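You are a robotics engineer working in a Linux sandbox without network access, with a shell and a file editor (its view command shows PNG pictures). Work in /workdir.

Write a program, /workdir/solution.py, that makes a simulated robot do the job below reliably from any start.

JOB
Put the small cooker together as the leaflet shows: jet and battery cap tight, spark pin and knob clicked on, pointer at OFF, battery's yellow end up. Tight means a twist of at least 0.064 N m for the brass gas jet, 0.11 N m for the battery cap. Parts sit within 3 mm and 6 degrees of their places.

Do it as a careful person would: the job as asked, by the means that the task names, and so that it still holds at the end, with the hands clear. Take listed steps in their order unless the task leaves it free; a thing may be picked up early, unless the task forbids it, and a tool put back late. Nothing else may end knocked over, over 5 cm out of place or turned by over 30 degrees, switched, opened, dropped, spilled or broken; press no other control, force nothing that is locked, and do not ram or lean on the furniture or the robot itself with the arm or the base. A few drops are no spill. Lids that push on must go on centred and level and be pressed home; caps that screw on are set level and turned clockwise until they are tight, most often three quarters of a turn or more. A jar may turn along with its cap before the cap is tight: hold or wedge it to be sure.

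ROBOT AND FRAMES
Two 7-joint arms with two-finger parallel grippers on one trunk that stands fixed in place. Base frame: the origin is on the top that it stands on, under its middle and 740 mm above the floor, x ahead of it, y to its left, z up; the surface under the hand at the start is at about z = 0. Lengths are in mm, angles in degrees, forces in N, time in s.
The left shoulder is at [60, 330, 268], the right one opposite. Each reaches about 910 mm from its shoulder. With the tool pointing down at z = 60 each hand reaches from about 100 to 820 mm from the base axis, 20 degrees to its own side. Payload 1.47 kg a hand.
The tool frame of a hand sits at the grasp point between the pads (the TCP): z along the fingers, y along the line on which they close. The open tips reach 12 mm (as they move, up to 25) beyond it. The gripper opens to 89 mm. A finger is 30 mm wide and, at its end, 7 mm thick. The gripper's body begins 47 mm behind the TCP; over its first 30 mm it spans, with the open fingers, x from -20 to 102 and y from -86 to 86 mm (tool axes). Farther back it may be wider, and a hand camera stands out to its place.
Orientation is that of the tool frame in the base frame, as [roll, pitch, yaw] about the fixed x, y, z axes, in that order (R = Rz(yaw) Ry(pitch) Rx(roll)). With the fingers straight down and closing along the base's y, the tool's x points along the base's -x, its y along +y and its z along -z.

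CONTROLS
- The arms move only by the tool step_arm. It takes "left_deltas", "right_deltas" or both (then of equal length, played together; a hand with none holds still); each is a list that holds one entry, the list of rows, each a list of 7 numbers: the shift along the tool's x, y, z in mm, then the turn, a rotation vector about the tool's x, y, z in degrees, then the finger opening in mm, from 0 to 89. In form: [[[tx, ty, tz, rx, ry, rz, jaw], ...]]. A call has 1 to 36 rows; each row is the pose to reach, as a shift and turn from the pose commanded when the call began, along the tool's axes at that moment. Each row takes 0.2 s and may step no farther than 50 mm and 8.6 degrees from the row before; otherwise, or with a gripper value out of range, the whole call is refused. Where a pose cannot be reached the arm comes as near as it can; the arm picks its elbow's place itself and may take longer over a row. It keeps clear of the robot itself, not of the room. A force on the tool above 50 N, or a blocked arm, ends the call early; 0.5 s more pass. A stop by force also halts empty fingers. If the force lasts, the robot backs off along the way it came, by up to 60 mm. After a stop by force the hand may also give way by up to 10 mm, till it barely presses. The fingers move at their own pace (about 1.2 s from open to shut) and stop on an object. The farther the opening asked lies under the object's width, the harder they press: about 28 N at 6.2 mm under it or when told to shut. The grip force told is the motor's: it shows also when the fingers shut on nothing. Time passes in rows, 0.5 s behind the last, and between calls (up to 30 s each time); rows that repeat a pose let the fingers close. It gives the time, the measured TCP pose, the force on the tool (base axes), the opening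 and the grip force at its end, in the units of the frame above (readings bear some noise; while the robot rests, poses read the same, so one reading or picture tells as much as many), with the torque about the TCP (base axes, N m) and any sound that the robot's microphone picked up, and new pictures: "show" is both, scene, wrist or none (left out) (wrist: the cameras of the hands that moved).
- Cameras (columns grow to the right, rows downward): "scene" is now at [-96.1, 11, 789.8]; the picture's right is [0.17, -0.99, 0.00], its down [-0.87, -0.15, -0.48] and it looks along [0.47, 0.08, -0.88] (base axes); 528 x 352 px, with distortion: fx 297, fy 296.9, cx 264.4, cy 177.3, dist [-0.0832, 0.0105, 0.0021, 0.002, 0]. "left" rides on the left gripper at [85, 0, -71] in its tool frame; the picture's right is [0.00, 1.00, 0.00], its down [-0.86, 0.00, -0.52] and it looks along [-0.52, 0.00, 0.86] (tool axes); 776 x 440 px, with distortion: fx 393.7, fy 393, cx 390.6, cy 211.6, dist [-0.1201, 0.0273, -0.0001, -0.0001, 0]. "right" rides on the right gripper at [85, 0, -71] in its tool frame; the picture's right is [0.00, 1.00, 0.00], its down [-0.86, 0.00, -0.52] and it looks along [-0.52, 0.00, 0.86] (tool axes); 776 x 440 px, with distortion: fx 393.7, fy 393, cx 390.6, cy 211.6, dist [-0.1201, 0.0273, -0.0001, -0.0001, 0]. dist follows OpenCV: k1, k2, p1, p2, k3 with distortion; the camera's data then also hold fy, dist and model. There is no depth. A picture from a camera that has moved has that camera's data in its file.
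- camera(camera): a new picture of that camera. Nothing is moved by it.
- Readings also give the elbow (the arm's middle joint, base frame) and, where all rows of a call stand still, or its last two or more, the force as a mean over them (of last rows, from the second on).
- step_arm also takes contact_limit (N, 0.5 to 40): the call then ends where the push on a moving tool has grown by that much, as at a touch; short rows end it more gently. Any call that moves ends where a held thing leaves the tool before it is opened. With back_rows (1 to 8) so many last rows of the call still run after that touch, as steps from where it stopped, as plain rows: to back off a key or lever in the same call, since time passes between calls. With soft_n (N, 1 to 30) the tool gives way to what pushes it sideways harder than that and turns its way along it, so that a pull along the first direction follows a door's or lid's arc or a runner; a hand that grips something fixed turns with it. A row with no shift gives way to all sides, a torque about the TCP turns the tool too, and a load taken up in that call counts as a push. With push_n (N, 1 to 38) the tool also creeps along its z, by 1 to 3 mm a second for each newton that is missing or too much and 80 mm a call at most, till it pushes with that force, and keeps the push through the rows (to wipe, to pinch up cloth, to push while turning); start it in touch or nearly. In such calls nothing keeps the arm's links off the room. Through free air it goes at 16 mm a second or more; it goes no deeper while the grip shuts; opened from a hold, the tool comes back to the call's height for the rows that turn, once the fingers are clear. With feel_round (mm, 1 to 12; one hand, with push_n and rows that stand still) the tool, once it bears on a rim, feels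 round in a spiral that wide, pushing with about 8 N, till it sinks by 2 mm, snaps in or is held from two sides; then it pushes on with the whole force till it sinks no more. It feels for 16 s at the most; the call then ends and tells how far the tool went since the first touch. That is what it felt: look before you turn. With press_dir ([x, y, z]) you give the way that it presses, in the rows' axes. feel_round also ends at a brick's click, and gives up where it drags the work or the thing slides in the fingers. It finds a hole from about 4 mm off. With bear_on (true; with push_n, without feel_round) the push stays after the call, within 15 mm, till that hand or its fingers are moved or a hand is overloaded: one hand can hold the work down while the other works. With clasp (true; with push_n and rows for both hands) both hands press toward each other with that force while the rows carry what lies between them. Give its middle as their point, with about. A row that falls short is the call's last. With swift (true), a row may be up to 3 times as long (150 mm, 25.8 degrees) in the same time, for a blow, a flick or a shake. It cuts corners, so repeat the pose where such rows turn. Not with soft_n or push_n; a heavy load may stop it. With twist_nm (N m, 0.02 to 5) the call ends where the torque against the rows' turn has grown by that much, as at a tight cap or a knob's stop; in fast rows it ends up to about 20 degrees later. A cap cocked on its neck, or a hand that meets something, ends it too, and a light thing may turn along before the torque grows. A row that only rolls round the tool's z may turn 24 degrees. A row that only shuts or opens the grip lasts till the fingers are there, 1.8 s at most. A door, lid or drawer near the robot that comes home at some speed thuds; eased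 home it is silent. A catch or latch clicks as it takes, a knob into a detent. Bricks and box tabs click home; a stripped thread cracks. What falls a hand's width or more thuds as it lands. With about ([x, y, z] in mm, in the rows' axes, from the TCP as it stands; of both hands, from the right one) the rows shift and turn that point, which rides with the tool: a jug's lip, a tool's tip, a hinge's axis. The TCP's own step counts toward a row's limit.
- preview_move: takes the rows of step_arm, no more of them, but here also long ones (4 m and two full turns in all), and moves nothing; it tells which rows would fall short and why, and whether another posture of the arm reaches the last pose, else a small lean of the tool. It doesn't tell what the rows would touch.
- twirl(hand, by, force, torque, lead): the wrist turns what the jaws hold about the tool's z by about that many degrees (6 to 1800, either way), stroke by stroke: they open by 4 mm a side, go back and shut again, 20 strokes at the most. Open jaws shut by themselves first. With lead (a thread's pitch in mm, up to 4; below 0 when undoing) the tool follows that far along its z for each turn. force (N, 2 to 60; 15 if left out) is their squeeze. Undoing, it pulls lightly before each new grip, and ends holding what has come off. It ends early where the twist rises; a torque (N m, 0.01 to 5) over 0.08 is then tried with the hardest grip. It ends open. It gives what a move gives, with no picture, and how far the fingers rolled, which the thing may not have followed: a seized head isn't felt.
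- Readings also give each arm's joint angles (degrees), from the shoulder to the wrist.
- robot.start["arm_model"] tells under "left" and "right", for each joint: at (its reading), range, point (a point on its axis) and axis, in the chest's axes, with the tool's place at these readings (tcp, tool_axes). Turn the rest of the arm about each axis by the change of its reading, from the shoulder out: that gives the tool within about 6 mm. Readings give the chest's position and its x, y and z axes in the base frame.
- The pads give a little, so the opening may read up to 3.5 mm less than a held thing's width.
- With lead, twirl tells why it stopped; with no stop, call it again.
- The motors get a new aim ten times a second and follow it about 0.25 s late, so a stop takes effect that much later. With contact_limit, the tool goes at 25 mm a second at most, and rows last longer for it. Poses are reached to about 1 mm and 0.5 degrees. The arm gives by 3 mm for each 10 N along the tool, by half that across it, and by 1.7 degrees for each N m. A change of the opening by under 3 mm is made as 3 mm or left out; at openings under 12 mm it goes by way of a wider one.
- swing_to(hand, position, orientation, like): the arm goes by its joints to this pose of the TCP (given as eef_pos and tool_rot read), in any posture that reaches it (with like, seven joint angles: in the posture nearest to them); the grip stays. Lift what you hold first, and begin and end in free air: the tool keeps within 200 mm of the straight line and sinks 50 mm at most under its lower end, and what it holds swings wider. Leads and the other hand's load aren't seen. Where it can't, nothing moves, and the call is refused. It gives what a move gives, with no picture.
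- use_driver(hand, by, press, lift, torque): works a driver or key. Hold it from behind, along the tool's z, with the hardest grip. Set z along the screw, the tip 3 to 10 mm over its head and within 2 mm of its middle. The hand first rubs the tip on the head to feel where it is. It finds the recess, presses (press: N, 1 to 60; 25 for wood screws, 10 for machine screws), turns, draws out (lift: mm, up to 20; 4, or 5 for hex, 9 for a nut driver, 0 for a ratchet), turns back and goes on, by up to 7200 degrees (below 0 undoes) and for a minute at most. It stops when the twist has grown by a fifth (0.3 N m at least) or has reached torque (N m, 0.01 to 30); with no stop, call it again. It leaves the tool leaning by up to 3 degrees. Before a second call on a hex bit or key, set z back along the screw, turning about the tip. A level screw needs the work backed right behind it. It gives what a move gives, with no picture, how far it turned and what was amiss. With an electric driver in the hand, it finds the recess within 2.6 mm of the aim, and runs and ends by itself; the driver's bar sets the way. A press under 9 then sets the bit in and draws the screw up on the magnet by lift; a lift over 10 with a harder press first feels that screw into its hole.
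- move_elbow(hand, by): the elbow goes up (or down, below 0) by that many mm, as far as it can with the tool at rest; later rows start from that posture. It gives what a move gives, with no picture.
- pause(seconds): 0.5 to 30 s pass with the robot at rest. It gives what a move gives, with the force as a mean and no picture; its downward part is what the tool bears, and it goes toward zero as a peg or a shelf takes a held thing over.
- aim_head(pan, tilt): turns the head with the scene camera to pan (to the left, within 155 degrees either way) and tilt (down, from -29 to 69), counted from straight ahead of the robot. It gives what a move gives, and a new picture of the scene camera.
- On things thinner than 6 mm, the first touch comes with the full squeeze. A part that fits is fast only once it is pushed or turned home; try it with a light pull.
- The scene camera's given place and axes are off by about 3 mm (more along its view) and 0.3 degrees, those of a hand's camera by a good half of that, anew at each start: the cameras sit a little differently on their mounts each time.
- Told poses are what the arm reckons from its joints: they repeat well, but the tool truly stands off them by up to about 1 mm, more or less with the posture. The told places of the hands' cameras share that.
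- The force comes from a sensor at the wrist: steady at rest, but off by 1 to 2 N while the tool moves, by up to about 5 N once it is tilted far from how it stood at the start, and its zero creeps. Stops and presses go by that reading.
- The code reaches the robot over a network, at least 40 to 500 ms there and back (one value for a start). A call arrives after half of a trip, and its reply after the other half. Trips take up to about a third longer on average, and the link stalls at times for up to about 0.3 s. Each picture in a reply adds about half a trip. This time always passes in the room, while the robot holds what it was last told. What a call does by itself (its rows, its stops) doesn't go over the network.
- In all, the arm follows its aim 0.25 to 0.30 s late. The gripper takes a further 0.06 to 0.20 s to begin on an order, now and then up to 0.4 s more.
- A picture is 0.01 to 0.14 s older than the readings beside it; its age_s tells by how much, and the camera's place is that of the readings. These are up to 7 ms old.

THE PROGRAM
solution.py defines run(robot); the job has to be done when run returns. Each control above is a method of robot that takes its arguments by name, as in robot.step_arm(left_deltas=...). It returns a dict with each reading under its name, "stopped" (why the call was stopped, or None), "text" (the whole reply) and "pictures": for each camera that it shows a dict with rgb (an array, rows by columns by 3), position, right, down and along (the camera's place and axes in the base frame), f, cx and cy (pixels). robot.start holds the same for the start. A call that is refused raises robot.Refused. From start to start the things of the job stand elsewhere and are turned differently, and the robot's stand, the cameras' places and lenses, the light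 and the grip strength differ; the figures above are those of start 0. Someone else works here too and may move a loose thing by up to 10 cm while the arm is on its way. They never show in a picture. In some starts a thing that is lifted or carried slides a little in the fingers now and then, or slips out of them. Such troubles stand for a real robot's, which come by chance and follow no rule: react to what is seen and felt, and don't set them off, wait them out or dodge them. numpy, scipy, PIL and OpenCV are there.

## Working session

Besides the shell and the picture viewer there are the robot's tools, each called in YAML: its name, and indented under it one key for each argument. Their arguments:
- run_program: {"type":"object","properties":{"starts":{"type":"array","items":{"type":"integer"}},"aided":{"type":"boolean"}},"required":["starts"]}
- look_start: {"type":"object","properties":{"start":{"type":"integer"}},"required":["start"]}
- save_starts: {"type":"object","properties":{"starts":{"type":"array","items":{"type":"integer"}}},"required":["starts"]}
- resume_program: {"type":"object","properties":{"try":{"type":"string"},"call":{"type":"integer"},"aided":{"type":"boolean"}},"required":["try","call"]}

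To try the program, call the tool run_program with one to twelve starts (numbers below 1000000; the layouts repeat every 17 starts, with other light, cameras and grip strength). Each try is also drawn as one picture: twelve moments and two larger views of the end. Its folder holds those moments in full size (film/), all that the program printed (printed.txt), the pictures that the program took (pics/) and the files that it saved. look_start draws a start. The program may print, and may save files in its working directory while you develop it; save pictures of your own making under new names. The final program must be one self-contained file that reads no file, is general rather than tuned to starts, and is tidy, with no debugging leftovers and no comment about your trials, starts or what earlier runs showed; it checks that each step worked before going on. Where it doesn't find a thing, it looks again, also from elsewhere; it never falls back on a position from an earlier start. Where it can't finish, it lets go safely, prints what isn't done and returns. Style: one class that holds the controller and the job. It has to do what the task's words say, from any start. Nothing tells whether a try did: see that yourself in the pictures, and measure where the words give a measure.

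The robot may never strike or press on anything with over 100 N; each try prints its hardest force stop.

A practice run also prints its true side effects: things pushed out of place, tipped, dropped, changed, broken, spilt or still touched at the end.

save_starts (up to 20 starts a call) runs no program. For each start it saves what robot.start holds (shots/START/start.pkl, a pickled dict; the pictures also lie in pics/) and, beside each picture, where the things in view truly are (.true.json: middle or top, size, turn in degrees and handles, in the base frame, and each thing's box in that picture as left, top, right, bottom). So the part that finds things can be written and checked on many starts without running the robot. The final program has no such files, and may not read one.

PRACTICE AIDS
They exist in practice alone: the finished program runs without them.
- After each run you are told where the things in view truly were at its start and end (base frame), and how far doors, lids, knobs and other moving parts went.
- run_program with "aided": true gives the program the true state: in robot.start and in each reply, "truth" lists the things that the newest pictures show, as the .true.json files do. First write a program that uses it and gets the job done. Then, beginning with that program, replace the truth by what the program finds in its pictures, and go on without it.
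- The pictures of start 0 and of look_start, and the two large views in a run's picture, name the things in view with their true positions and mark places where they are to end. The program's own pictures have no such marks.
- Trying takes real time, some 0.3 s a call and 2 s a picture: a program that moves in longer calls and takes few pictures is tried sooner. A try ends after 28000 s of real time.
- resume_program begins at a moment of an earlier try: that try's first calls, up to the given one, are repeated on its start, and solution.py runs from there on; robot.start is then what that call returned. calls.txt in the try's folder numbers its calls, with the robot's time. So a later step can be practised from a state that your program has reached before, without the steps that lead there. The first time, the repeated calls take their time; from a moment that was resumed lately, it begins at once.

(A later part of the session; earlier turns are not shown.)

View /workdir/runs/002_start6/pics/000_left.png

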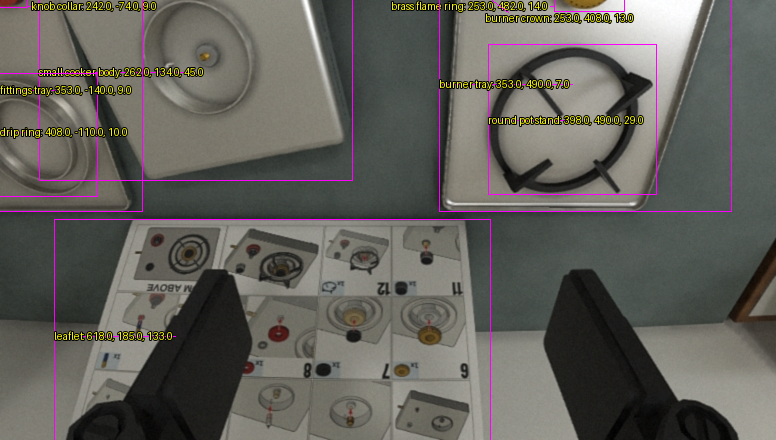

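```bash
mkdir -p /workdir/dev; cd /workdir; cat > dev/base.py <<'E'
import numpy as np, cv2, pickle
from scipy.spatial.transform import Rotation as Rot

DOWN = np.diag([-1.0, 1.0, -1.0])
CAM = np.array([85.0, 0, -71.0])
def rz(d): return Rot.from_euler('z', d, degrees=True).as_matrix()
def ry(d): return Rot.from_euler('y', d, degrees=True).as_matrix()
def rx(d): return Rot.from_euler('x', d, degrees=True).as_matrix()

class Base:
    def __init__(s, robot):
        s.r = robot; s.last = robot.start
        s.cmd = {h: s.meas(h) for h in ('left', 'right')}
        s.jaw = {h: 89.0 for h in ('left', 'right')}
        s.n = 0
    def meas(s, h):
        return np.array(s.last[h + '_eef_pos'], float), Rot.from_euler('xyz', s.last[h + '_tool_rot'], degrees=True).as_matrix()
    def rows(s, h, p, R, jaw, step=45, ang=8):
        p0, R0 = s.cmd[h]
        d = R0.T @ (np.asarray(p, float) - p0)
        w = Rot.from_matrix(R0.T @ R).as_rotvec(degrees=True)
        n = int(max(1, np.ceil(np.linalg.norm(d) / step), np.ceil(np.linalg.norm(w) / ang)))
        return [[*map(float, d * k / n), *map(float, w * k / n), float(jaw)] for k in range(1, n + 1)]
    def go(s, h, p=None, R=None, jaw=None, step=45, ang=8, hold=0, **kw):
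        p0, R0 = s.cmd[h]
        p = p0 if p is None else np.asarray(p, float)
        R = R0 if R is None else R
        jaw = s.jaw[h] if jaw is None else jaw
        rows = s.rows(h, p, R, jaw, step, ang)
        if len(rows) + hold > 36:
            w = Rot.from_matrix(R0.T @ R).as_rotvec()
            s.go(h, (p + p0) / 2, R0 @ Rot.from_rotvec(w / 2).as_matrix(), jaw, step, ang, **kw)
            if s.last['stopped']: return s.last
            return s.go(h, p, R, jaw, step, ang, hold, **kw)
        rows += [rows[-1]] * hold
        s.last = s.r.step_arm(**{h + '_deltas': [rows]}, **kw)
        s.jaw[h] = jaw
        m = s.meas(h)
        if s.last['stopped'] or np.linalg.norm(m[0] - p) > 4 or 'push_n' in kw or 'soft_n' in kw:
            print('  resync', h, s.last['stopped'], m[0], p)
            s.cmd[h] = m
        else:
            s.cmd[h] = (p, R)
        return s.last
    def snap(s, h, name):
        o = s.r.camera(camera=h)
        pic = o['pictures'][h]
        pickle.dump(dict(pic=pic, pose=s.meas(h) if h != 'scene' else None, truth=o.get('truth')), open(name + '.pkl', 'wb'))
        cv2.imwrite(name + '.png', pic['rgb'][:, :, ::-1])
        return o
    def view(s, h, target, dist, tilt, yaw, name):
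        # camera looks at target from dist, tilt from vertical toward direction yaw
        R = rz(yaw) @ ry(-(tilt - 31.2)) @ DOWN
        along = R @ np.array([-0.518, 0, 0.855])
        c = np.asarray(target, float) - dist * along
        p = c - R @ CAM
        o = s.go(h, p, R, hold=1)
        print(name, np.round(p), o[h + '_eef_pos'], o[h + '_joint angles'], o['stopped'])
        return s.snap(h, name)
E
cat > dev/e1.py <<'E'
def run(robot):
    b = Base(robot)
    b.go('right', [350, -300, 330])
    o = b.view('left', [590, 71, 130], 300, 60, 0, 'leaf_all')
    print(o.keys()); print(o['text']); print(o.get('truth'))
    print(b.last['text'])
    for i, (x, z) in enumerate([(615, 190), (585, 130), (555, 60)]):
        for j, y in enumerate([200, 71, -58][::1 if i % 2 == 0 else -1]):
            b.view('left', [x - (y - 71) * 0.052, y, z - 25], 165, 55, 3, 'leaf_%d_%d' % (i, y))
E
cat dev/base.py dev/e1.py > solution.py
```

```text
(no output)
```

run_program:
  starts: [0]
  aided: true

```text
start 0: the program ran to its end; ended at 18 s after 21 calls; force stops 0; side effects: none; picture: runs/003_start0/film.png
truly, at the start (base frame, mm): small cooker body middle [281.0, 82.0, 45.0], turned -87.0 degrees; burner cup middle [225.0, 508.0, 25.0], turned -27.0 degrees; drip ring middle [380.0, -249.0, 10.0], turned -102.0 degrees; brass flame ring middle [222.0, 401.0, 14.0], turned 79.0 degrees; burner crown middle [238.0, 327.0, 13.0], turned -92.0 degrees; round pot stand middle [387.0, 403.0, 29.0], turned -92.0 degrees; knob collar middle [223.0, -148.0, 9.0], turned -176.0 degrees; ignition battery middle [400.0, -371.0, 29.0], turned -102.0 degrees; brass gas jet middle [263.0, -341.0, 14.0], turned 78.0 degrees; spark pin middle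 [331.0, -356.0, 26.0], turned 78.0 degrees; flame knob middle [235.0, -259.0, 18.0], turned -52.0 degrees; battery cap middle [200.0, -328.0, 17.0], turned 78.0 degrees; fittings tray middle [320.0, -267.0, 9.0], turned -102.0 degrees; leaflet middle [622.0, 71.0, 133.0], turned -87.0 degrees
truly, at the end (base frame, mm): small cooker body middle [281.0, 82.0, 45.0], turned -87.0 degrees; drip ring middle [380.0, -249.0, 10.0], turned -102.0 degrees; brass flame ring middle [222.0, 401.0, 14.0], turned 79.0 degrees; burner crown middle [238.0, 327.0, 13.0], turned -92.0 degrees; round pot stand middle [387.0, 403.0, 29.0], turned -92.0 degrees; knob collar middle [223.0, -148.0, 9.0], turned -176.0 degrees; ignition battery middle [400.0, -371.0, 29.0], turned -102.0 degrees; brass gas jet middle [263.0, -341.0, 14.0], turned 78.0 degrees; spark pin middle [331.0, -356.0, 26.0], turned 78.0 degrees; flame knob middle [235.0, -259.0, 18.0], turned -52.0 degrees; battery cap middle [200.0, -328.0, 17.0], turned 78.0 degrees; leaflet middle [622.0, 71.0, 133.0], turned -87.0 degrees; fittings tray middle [320.0, -267.0, 9.0], turned -102.0 degrees
}, {'name': 'spark pin', 'centre': [331.0, -356.0, 26.0], 'size': [12.0, 12.0, 43.0], 'yaw': 78.0, 'tilt': 0, 'foot_top_z': [4.0, 47.0]}, {'name': 'flame knob', 'centre': [235.0, -259.0, 18.0], 'size': [38.0, 38.0, 27.0], 'yaw': -52.0, 'tilt': 0, 'foot_top_z': [4.0, 31.0]}, {'name': 'battery cap', 'centre': [200.0, -328.0, 17.0], 'size': [33.0, 33.0, 25.0], 'yaw': 78.0, 'tilt': 0, 'foot_top_z': [4.0, 29.0]}, {'name': 'leaflet', 'centre': [622.0, 71.0, 133.0], 'size': [420.0, 193.0, 265.0], 'yaw': -87.0, 'tilt': 0, 'foot_top_z': [0.0, 265.0]}, {'name': 'fittings tray', 'centre': [320.0, -267.0, 9.0], 'size': [250.0, 300.0, 18.0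], 'yaw': -102.0, 'tilt': 0, 'foot_top_z': [0.0, 18.0]}, {'name': 'burner tray', 'centre': [341.0, 405.0, 7.0], 'size': [250.0, 300.0, 13.0], 'yaw': -92.0, 'tilt': 0, 'foot_top_z': [0.0, 13.0]}]
t: 3.2
left_eef_pos: [439.2, 70.6, 259.1]
left_tool_rot: [179.8, 28.6, -180.0]
left_force: [0.0, -0.1, 0.0]
left_ft_torque: [0.02, 0.01, -0.02]
left_width: 88.9
left_grip_force: 0.1
left_joint angles: [56.8, -17.5, -15.0, 136.8, -34.9, 43.4, -116.1]
left_elbow: [49.0, 370.9, 563.1]
right_eef_pos: [349.7, -300.3, 329.7]
right_tool_rot: [-180.0, 0.0, 180.0]
right_force: [-0.1, 0.0, 0.1]
right_ft_torque: [0.01, 0.0, 0.0]
right_width: 88.9
right_grip_force: 0.0
right_joint angles: [47.7, -43.6, -27.8, 131.7, -18.8, 88.4, -152.7]
right_elbow: [-35.0, -471.0, 512.0]
left joints allow a turn about the tool's z of: [60.0, -360.0]
chest position: [-0.2, -0.0, 268.1]
chest axes: [[1.0, 0.0, 0.0], [0.0, 1.0, 0.0], [0.0, 0.0, 1.0]]
head pan, tilt: [9.8, 61.5]
leaf_0_200 [580. 198. 229.] [579.7, 199.4, 229.3] [50.5, -1.3, -34.5, 126.1, -14.8, 33.1, -150.4] None
leaf_0_71 [586.  69. 229.] [586.0, 69.1, 229.1] [54.9, 10.4, -26.7, 112.8, -12.6, 38.2, -139.2] None
leaf_0_-58 [593. -60. 229.] [593.0, -59.5, 228.7] [60.1, 26.6, -24.2, 90.8, -7.2, 47.1, -133.2] None
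leaf_1_-58 [563. -60. 169.] [562.7, -59.8, 169.3] [65.0, 26.4, -26.6, 101.7, -8.5, 37.5, -128.7] None
leaf_1_71 [556.  69. 169.] [556.3, 70.0, 169.1] [59.6, 11.1, -30.1, 122.8, -15.6, 28.3, -133.7] None
leaf_1_200 [550. 198. 169.] [549.3, 198.5, 169.1] [50.9, -0.5, -34.9, 136.2, -20.4, 22.9, -143.7] None
leaf_2_200 [520. 198.  99.] [519.9, 199.0, 98.8] [49.9, 5.6, -34.8, 144.2, -26.5, 9.6, -135.8] None
leaf_2_71 [526.  69.  99.] [526.6, 69.6, 98.9] [61.8, 16.0, -31.0, 130.5, -19.4, 17.2, -126.2] None
leaf_2_-58 [533. -60.  99.] [533.5, -58.3, 99.0] [66.3, 29.2, -25.5, 109.9, -11.7, 27.7, -121.9] None
```

```bash
cd /workdir; ls runs/003_start0 runs/003_start0/*/ | head -70; head -c 2500 runs/003_start0/printed.txt; cat runs/003_start0/calls.txt | head -5
```

```text
runs/003_start0:
calls.txt
film
film.png
leaf_0_-58.pkl
leaf_0_-58.png
leaf_0_200.pkl
leaf_0_200.png
leaf_0_71.pkl
leaf_0_71.png
leaf_1_-58.pkl
leaf_1_-58.png
leaf_1_200.pkl
leaf_1_200.png
leaf_1_71.pkl
leaf_1_71.png
leaf_2_-58.pkl
leaf_2_-58.png
leaf_2_200.pkl
leaf_2_200.png
leaf_2_71.pkl
leaf_2_71.png
leaf_all.pkl
leaf_all.png
pics
printed.txt
solution.py

runs/003_start0/film/:
00_0s.png
01_0s.png
02_5s.png
03_5s.png
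04_5s.png
05_11s.png
06_11s.png
07_18s.png
08_18s.png
09_18s.png
10_18s.png
11_18s.png

runs/003_start0/pics/:
000_left.json
000_left.png
000_right.json
000_right.png
000_scene.json
000_scene.png
003_left.json
003_left.png
006_left.json
006_left.png
008_left.json
008_left.png
010_left.json
010_left.png
012_left.json
012_left.png
015_left.json
015_left.png
017_left.json
017_left.png
019_left.json
019_left.png
021_left.json
021_left.png
024_left.json
024_left.png
leaf_all [439.  71. 259.] [439.2, 70.6, 259.1] [56.8, -17.5, -15.0, 136.8, -34.9, 43.4, -116.1] None
dict_keys(['stopped', 'text', 'taken', 'truth', 'pictures'])
taken
[{'name': 'small cooker body', 'centre': [281.0, 82.0, 45.0], 'size': [315.0, 210.0, 90.0], 'yaw': -87.0, 'tilt': 0, 'foot_top_z': [0.0, 90.0]}, {'name': 'burner cup', 'centre': [225.0, 508.0, 25.0], 'size': [58.0, 58.0, 41.0], 'yaw': -27.0, 'tilt': 0, 'foot_top_z': [4.0, 45.0]}, {'name': 'drip ring', 'centre': [380.0, -249.0, 10.0], 'size': [140.0, 140.0, 12.0], 'yaw': -102.0, 'tilt': 0, 'foot_top_z': [4.0, 16.0]}, {'name': 'brass flame ring', 'centre': [222.0, 401.0, 14.0], 'size': [58.0, 58.0, 19.0], 'yaw': 79.0, 'tilt': 2, 'foot_top_z': [4.0, 25.0]}, {'name': 'burner crown', 'centre': [238.0, 327.0, 13.0], 'size': [38.0, 38.0, 17.0], 'yaw': -92.0, 'tilt': 0, 'foot_top_z': [4.0, 21.0]}, {'name': 'round pot stand', 'centre': [387.0, 403.0, 29.0], 'size': [160.0, 160.0, 50.0], 'yaw': -92.0, 'tilt': 0, 'foot_top_z': [4.0, 54.0]}, {'name': 'knob collar', 'centre': [223.0, -148.0, 9.0], 'size': [52.0, 52.0, 9.0], 'yaw': -176.0, 'tilt': 0, 'foot_top_z': [4.0, 13.0]}, {'name': 'ignition battery', 'centre': [400.0, -371.0, 29.0], 'size': [14.0, 14.0, 50.0], 'yaw': -102.0, 'tilt': 0, 'foot_top_z': [4.0, 54.0]}, {'name': 'brass gas jet', 'centre': [263.0,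 -341.0, 14.0], 'size': [15.0, 17.0, 19.0], 'yaw': 78.0, 'tilt': 0, 'foot_top_z': [4.0, 23.0]}, {'name': 'spark pin', 'centre': [331.0, -356.0, 26.0], 'size': [12.0, 12.0, 43.0], 'yaw': 78.0, 'tilt': 0, 'foot_top_z': [4.0, 47.0]}, {'name': 'flame knob', 'centre': [235.0, -259.0, 18.0], 'size': [38.0, 38.0, 27.0], 'yaw': -52.0, 'tilt': 0, 'foot_top_z': [4.0, 31.0]}, {'name': 'battery cap', 'centre': [200.0, -328.0, 17.0], 'size': [33.0, 33.0, 25.0], 'yaw': 78.0, 'tilt': 0, 'foot_top_z': [4.0, 29.0]}, {'name': 'leaflet', 'centre': [622.0, 71.0, 133.0], 'size': [420.0, 193.0, 265.0], 'yaw': -87.0, 'tilt': 0, 'foot_top_z': [0.0, 265.0]}, {'name': 'fittings tray', 'centre': [320.0, -267.0, 9.0], 'size': [250.0, 300.0, 18.0], 'yaw': -102.0, 'tilt': 0, 'foot_top_z': [0.0, 18.0]}, {'name': 'burner tray', 'centre': [341.0, 405.0, 7.0], 'size': [250.0, 300.0, 13.0], 'yaw': -92.0, 'tilt': 0, 'foot_top_z': [0.0, 13.0]}]
t: 3.2
left_eef_pos: [439.2, 70.6, 259.1]
left_tool_rot: [179.8, 28.6, -180.0]
left_force: [0.0, -0.1, 0.0]
left_ft_torque: [0.02, 0.01, -0.02]
left_width: 88.9
left_grip_force: 0.1
left_joint angles: [56.8, -17.5, -15.0, 136.8, -34.9, 43.4, -11 1.6 s step_arm
2 3.2 s step_arm
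3 3.2 s camera
4 5.1 s step_arm
5 5.2 s camera
```

```bash
cd /workdir/runs/003_start0; python3 -c "
import cv2, numpy as np
r=lambda n: cv2.imread(n+'.png')[::-1,::-1]
cv2.imwrite('/tmp/a.png', cv2.resize(r('leaf_all'),None,fx=2,fy=2,interpolation=cv2.INTER_CUBIC))
cv2.imwrite('/tmp/b.png', np.vstack([np.hstack([r('leaf_%d_%d'%(i,y))[100:,60:-60] for y in (200,71,-58)]) for i in range(3)]))
"
```

```text
(no output)
```

View /tmp/a.png

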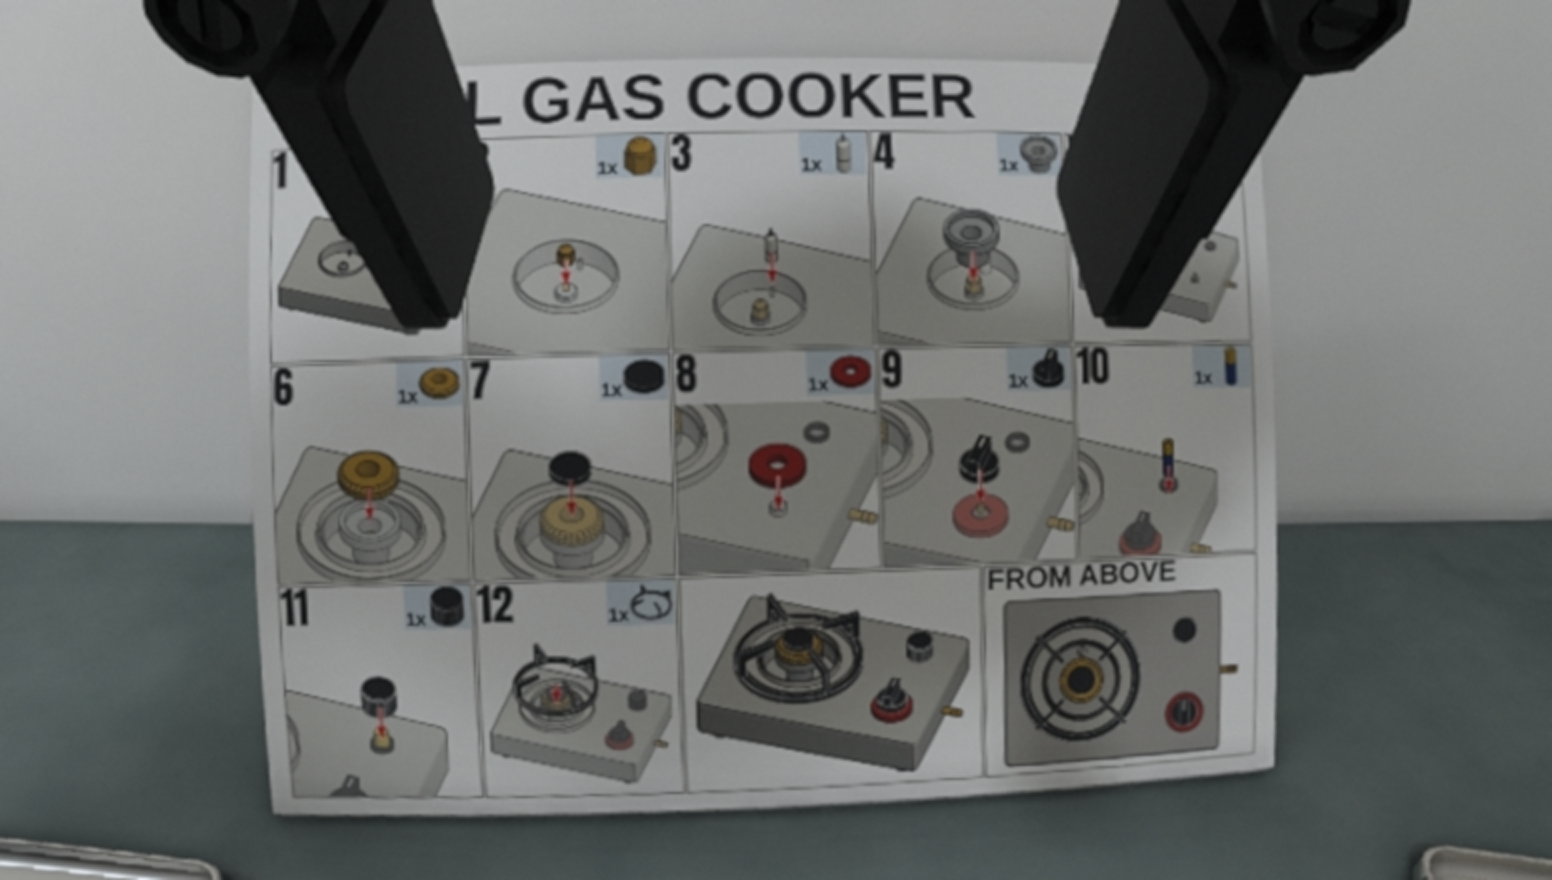

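View /tmp/b.png

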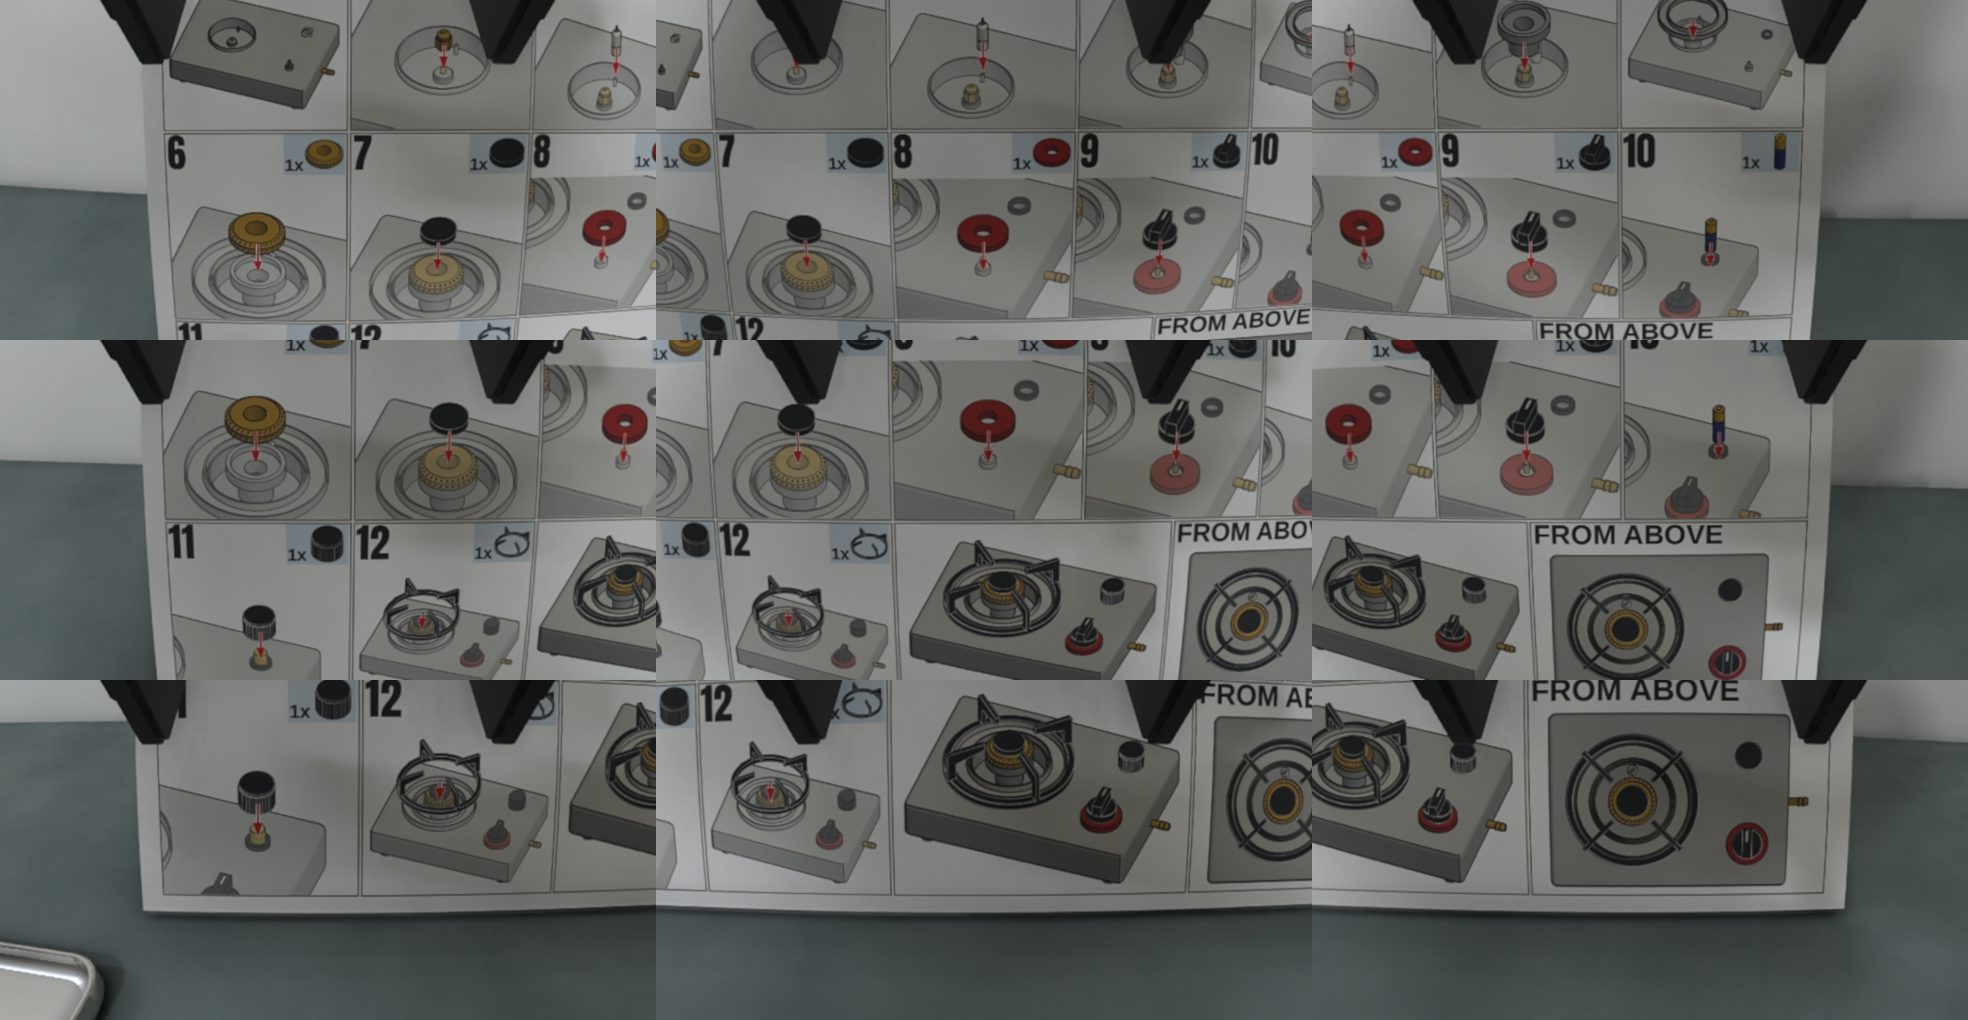

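```bash
cd /workdir; cat > dev/e1.py <<'E'
def run(robot):
    b = Base(robot)
    T = {t['name']: t for t in robot.start['truth']}
    b.go('right', [350, -350, 330])
    B = np.array(T['small cooker body']['centre']); Rb = rz(T['small cooker body']['yaw'])
    def bp(x, y, z): 
        p = B + Rb @ [x, y, 0]; p[2] = z; return p
    b.view('left', bp(0, 0, 70), 300, 0, 0, 'body_top')
    b.view('left', bp(0, 0, 70), 300, 31.2, 0, 'body_31')
    b.view('left', bp(-45, 0, 70), 140, 0, 0, 'well_top')
    b.view('left', bp(-45, 0, 70), 140, 31.2, 0, 'well_31')
    b.view('left', bp(-45, 0, 70), 150, 55, 0, 'well_55')
    b.view('left', bp(-45, 0, 70), 140, 31.2, -70, 'well_31b')
    b.view('left', bp(95, -50, 70), 140, 31.2, -70, 'valve_31b')
    b.view('left', bp(95, -50, 70), 140, 0, 0, 'valve_top')
    b.view('left', bp(95, -50, 70), 140, 31.2, 0, 'valve_31')
    b.view('left', bp(95, -50, 70), 150, 55, 0, 'valve_55')
    b.view('left', bp(95, 55, 70), 150, 55, 0, 'bat_55')
    b.view('left', bp(95, 55, 70), 140, 31.2, 0, 'bat_31')
    b.view('left', bp(95, 55, 70), 140, 0, 0, 'bat_top')
    b.go('left', [380, 380, 250], DOWN)
    b.view('left', [390, 403, 20], 220, 0, 0, 'stand_top')
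    b.view('left', [390, 403, 20], 220, 31.2, 0, 'stand_31')
    b.view('left', [390, 403, 20], 220, 50, 0, 'stand_50')
    b.go('left', [380, 380, 200], DOWN)
    b.view('left', [230, 365, 15], 150, 0, 0, 'fr_top')
    b.view('left', [225, 508, 35], 150, 0, 0, 'cup_top')
    b.view('left', [225, 508, 35], 150, 31.2, 45, 'cup_31')
    b.go('left', [300, 420, 200], DOWN)
    b.view('right', [320, -267, 10], 330, 0, 0, 'tray_top')
    b.view('right', [380, -249, 10], 190, 0, 0, 'drip_top')
    b.view('right', [380, -249, 10], 190, 45, 0, 'drip_45')
    b.view('right', [365, -362, 30], 150, 50, 0, 'pin_50')
    b.view('right', [330, -356, 25], 150, 50, -80, 'pin_50b')
    b.view('right', [240, -330, 20], 140, 31.2, -80, 'jet_31')
    b.view('right', [240, -330, 20], 140, 0, -80, 'jet_top')
    b.view('right', [230, -200, 20], 140, 0, 0, 'knob_top')
    b.view('right', [230, -200, 20], 150, 31.2, 30, 'knob_31')
E
cat dev/base.py dev/e1.py > solution.py
```

```text
(no output)
```

run_program:
  starts: [0]
  aided: true

```text
start 0: the program ran to its end; ended at 61 s after 60 calls; force stops 0; side effects: none; picture: runs/004_start0/film.png
truly, at the start (base frame, mm): small cooker body middle [281.0, 82.0, 45.0], turned -87.0 degrees; burner cup middle [225.0, 508.0, 25.0], turned -27.0 degrees; drip ring middle [380.0, -249.0, 10.0], turned -102.0 degrees; brass flame ring middle [222.0, 401.0, 14.0], turned 79.0 degrees; burner crown middle [238.0, 327.0, 13.0], turned -92.0 degrees; round pot stand middle [387.0, 403.0, 29.0], turned -92.0 degrees; knob collar middle [223.0, -148.0, 9.0], turned -176.0 degrees; ignition battery middle [400.0, -371.0, 29.0], turned -102.0 degrees; brass gas jet middle [263.0, -341.0, 14.0], turned 78.0 degrees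; spark pin middle [331.0, -356.0, 26.0], turned 78.0 degrees; flame knob middle [235.0, -259.0, 18.0], turned -52.0 degrees; battery cap middle [200.0, -328.0, 17.0], turned 78.0 degrees; fittings tray middle [320.0, -267.0, 9.0], turned -102.0 degrees; leaflet middle [622.0, 71.0, 133.0], turned -87.0 degrees
truly, at the end (base frame, mm): small cooker body middle [281.0, 82.0, 45.0], turned -87.0 degrees; burner cup middle [225.0, 508.0, 25.0], turned -27.0 degrees; drip ring middle [380.0, -249.0, 10.0], turned -102.0 degrees; brass flame ring middle [222.0, 401.0, 14.0], turned 79.0 degrees; burner crown middle [238.0, 327.0, 13.0], turned -92.0 degrees; round pot stand middle [387.0, 403.0, 29.0], turned -92.0 degrees; knob collar middle [223.0, -148.0, 9.0], turned -176.0 degrees; ignition battery middle [400.0, -371.0, 29.0], turned -102.0 degrees; brass gas jet middle [263.0, -341.0, 14.0], turned 78.0 degrees; flame knob middle [235.0, -259.0, 18.0], turned -52.0 degrees; battery cap middle [200.0, -328.0, 17.0], turned 78.0 degrees; fittings tray middle [320.0, -267.0, 9.0], turned -102.0 degrees; burner tray middle [341.0, 405.0, 7.0], turned -92.0 degrees
403. 135.] [426.4, 403.4, 134.7] [107.2, -39.1, -104.6, 113.2, -32.0, 92.6, -160.6] None
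stand_31 [361. 403. 137.] [361.2, 402.5, 137.4] [52.4, -51.7, -62.8, 152.3, -49.1, 67.7, -154.3] None
stand_50 [325. 403. 122.] [325.3, 403.2, 122.0] [25.6, -71.1, -60.4, 173.8, -66.2, 56.8, -157.1] None
fr_top [266. 365.  60.] [266.2, 365.2, 60.0] [74.9, -33.2, -84.3, 151.6, -33.5, 72.4, -156.7] None
cup_top [261. 508.  80.] [260.4, 508.7, 79.6] [60.7, -42.5, -87.7, 141.9, -48.3, 86.3, -169.8] None
cup_31 [230. 513.  92.] [230.5, 513.2, 92.6] [10.2, -60.7, -64.3, 165.5, -58.1, 67.8, -138.9] None
tray_top [ 356. -267.  235.] [356.2, -266.8, 235.1] [52.1, -8.3, -41.6, 122.0, 0.8, 94.8, -167.7] None
drip_top [ 416. -249.   95.] [416.1, -249.2, 95.2] [20.4, 16.0, -11.2, 119.8, 7.8, 75.6, -175.1] None
drip_45 [ 345. -249.   96.] [344.5, -248.9, 95.5] [18.3, -29.7, -2.1, 173.2, -11.9, 23.6, -153.2] None
pin_50 [ 353. -362.   87.] [352.6, -362.4, 86.7] [9.8, -31.5, -30.5, 176.9, -36.8, 15.6, -165.2] None
pin_50b [ 328. -345.   82.] [328.1, -344.7, 81.9] [0.0, -24.8, 8.6, 168.9, -25.7, 37.5, -71.4] None
jet_31 [ 242. -342.   69.] [242.2, -342.2, 68.3] [27.4, -64.0, -51.5, 181.0, -51.5, 63.2, -71.8] None
  resync right stopped in row 3 (right hand): the arm was blocked (forearm on something outside); the commanded pose is now the measured one [ 240.5 -346.6   64.1] [ 246.23446644 -365.35741619   55.19126239]
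jet_top [ 246. -365.   55.] [240.5, -346.6, 64.1] [22.5, -59.5, -55.2, 179.5, -46.7, 59.1, -82.3] stopped in row 3 (right hand): the arm was blocked (forearm on something outside); the commanded pose is now the measured one
  resync right stopped in row 3 (right hand): the arm was blocked (forearm on something outside); the commanded pose is now the measured one [ 240.4 -331.3   62. ] [ 265.90286132 -200.           55.19126239]
knob_top [ 266. -200.   55.] [240.4, -331.3, 62.0] [29.8, -56.0, -57.2, 177.6, -44.5, 58.5, -86.2] stopped in row 3 (right hand): the arm was blocked (forearm on something outside); the commanded pose is now the measured one
  resync right stopped in row 2 (right hand): the arm was blocked (forearm on something outside); the commanded pose is now the measured one [ 239.5 -331.    61.8] [ 236.32198545 -196.35         77.25      ]
knob_31 [ 236. -196.   77.] [239.5, -331.0, 61.8] [27.9, -54.2, -53.9, 178.1, -41.8, 57.0, -89.6] stopped in row 2 (right hand): the arm was blocked (forearm on something outside); the commanded pose is now the measured one
```

View /workdir/runs/004_start0/film.png

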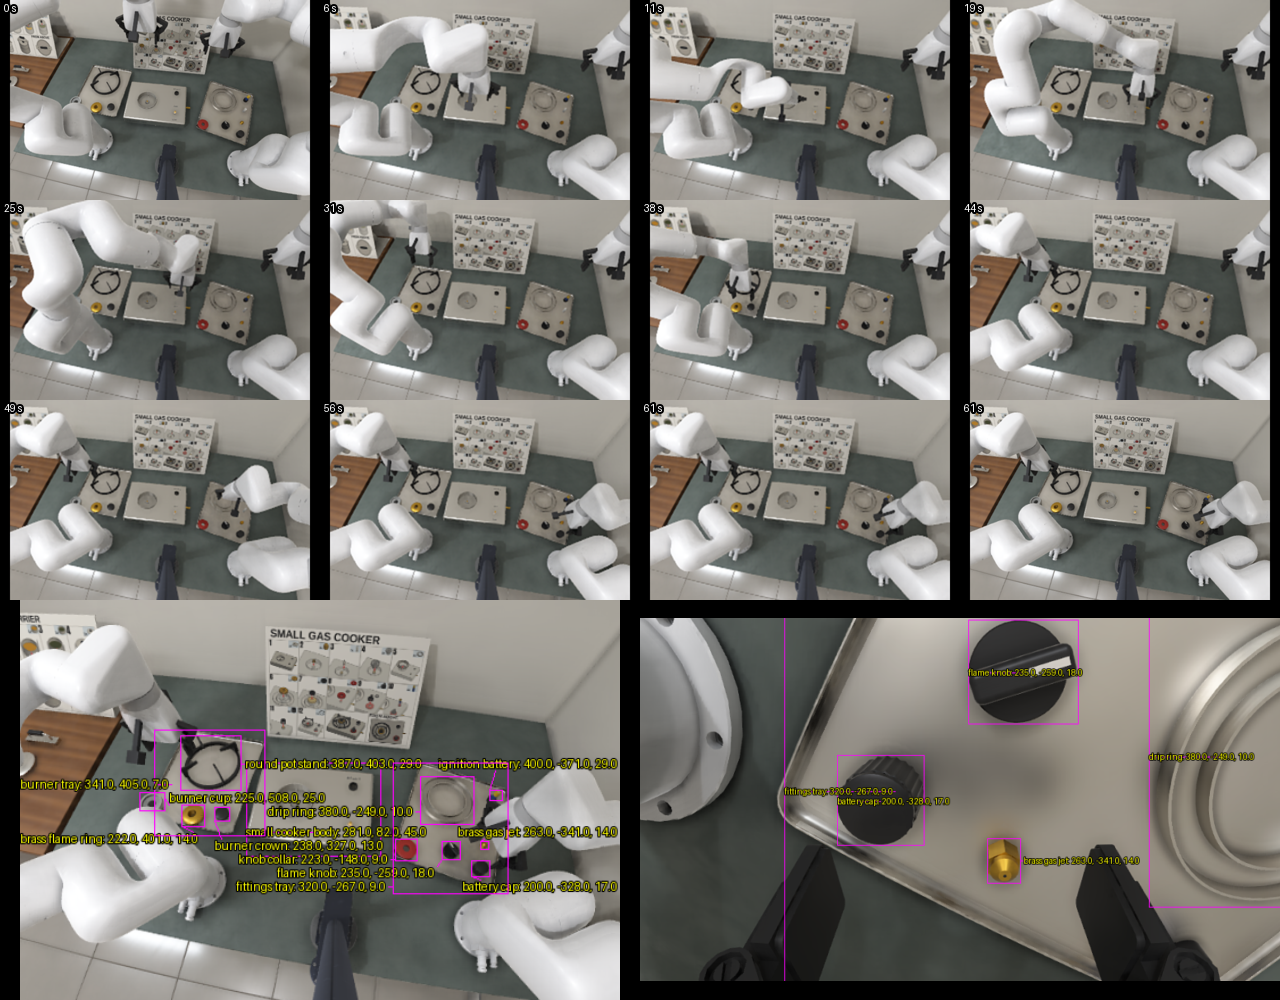

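```bash
cd /workdir/runs/004_start0; cat > /workdir/dev/sheet.py <<'E'
import sys, cv2, numpy as np
# sheet.py out cols scale x0 y0 x1 y1 files...
out, cols, sc = sys.argv[1], int(sys.argv[2]), float(sys.argv[3])
x0, y0, x1, y1 = map(int, sys.argv[4:8])
ims = []
for f in sys.argv[8:]:
    im = cv2.imread(f if f.endswith('.png') else f + '.png')[y0:y1, x0:x1]
    im = cv2.resize(im, None, fx=sc, fy=sc, interpolation=cv2.INTER_CUBIC if sc > 1 else cv2.INTER_AREA)
    cv2.putText(im, f.split('/')[-1].replace('.png', ''), (4, 14), 0, 0.5, (0, 0, 255), 1)
    ims.append(im)
h = max(i.shape[0] for i in ims); w = max(i.shape[1] for i in ims)
ims = [cv2.copyMakeBorder(i, 0, h - i.shape[0], 0, w - i.shape[1], cv2.BORDER_CONSTANT) for i in ims]
while len(ims) % cols: ims.append(ims[0] * 0)
cv2.imwrite(out, np.vstack([np.hstack(ims[i:i + cols]) for i in range(0, len(ims), cols)]))
E
python3 /workdir/dev/sheet.py /tmp/a.png 2 1 0 0 776 440 body_top body_31;  python3 /workdir/dev/sheet.py /tmp/b.png 2 2 200 50 580 370 well_top well_31 well_55 well_31b
```

```text
(no output)
```

View /tmp/a.png

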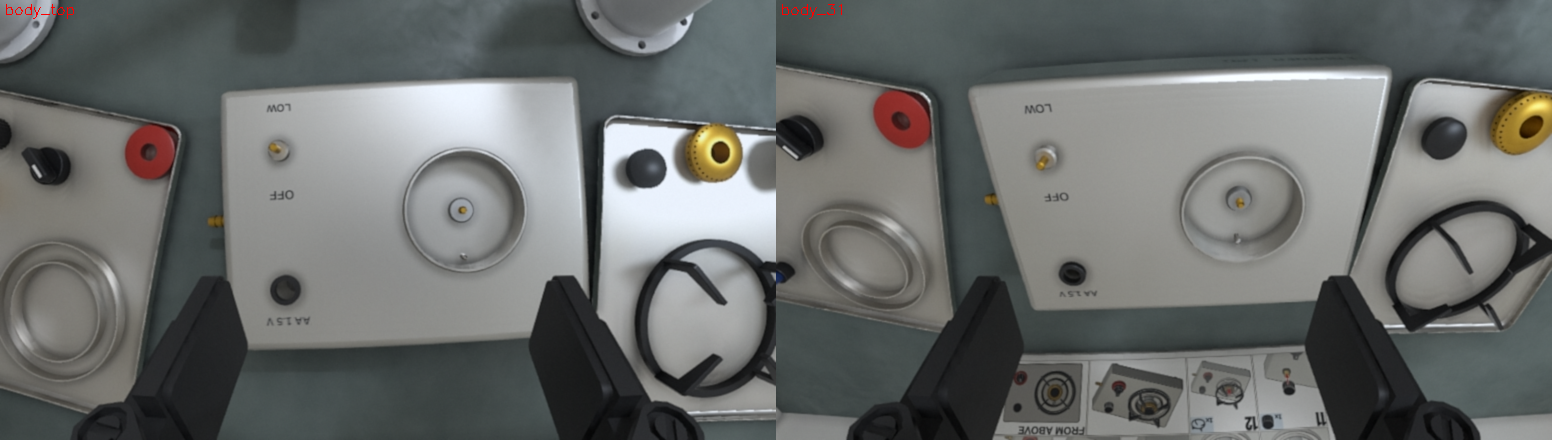

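View /tmp/b.png

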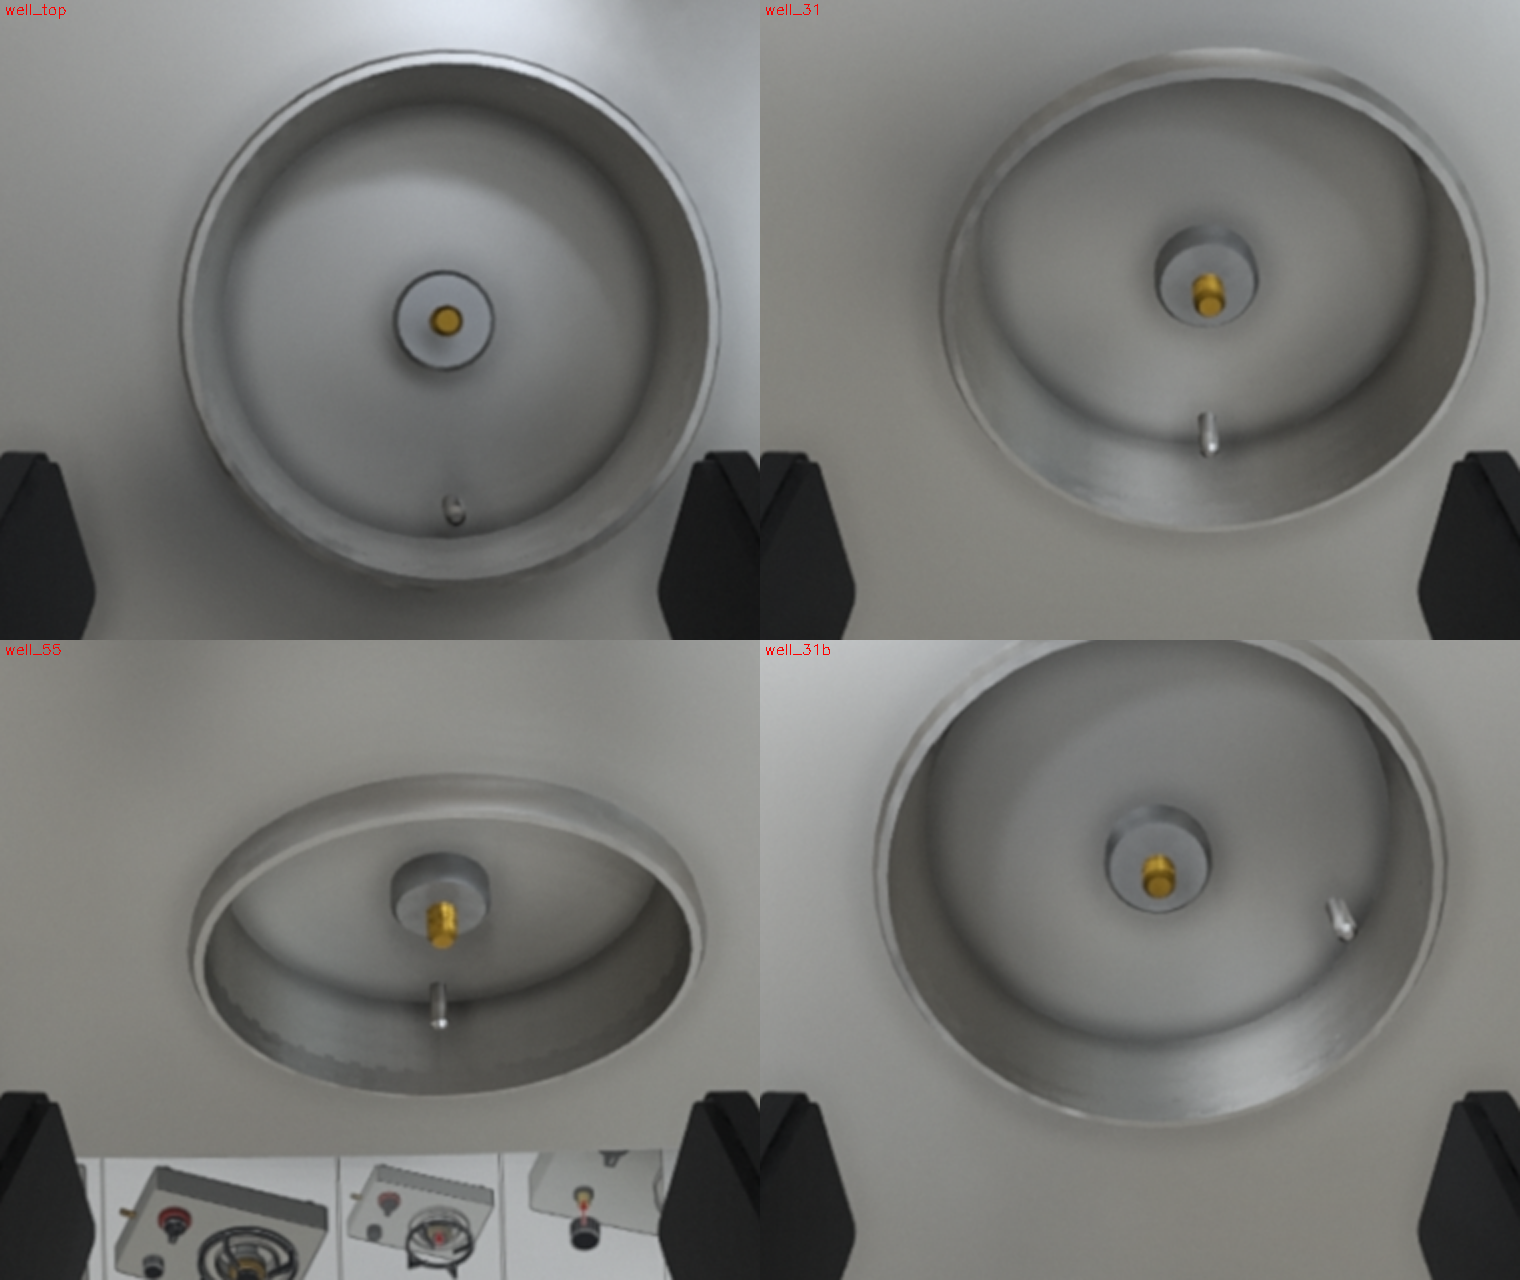

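```bash
cd /workdir/runs/004_start0; python3 /workdir/dev/sheet.py /tmp/a.png 4 3 320 130 460 290 valve_top valve_31 valve_55 valve_31b bat_top bat_31 bat_55;  python3 /workdir/dev/sheet.py /tmp/b.png 3 1.2 170 20 610 400 stand_top stand_31 stand_50 fr_top cup_top cup_31 drip_top drip_45 pin_50
```

```text
(no output)
```

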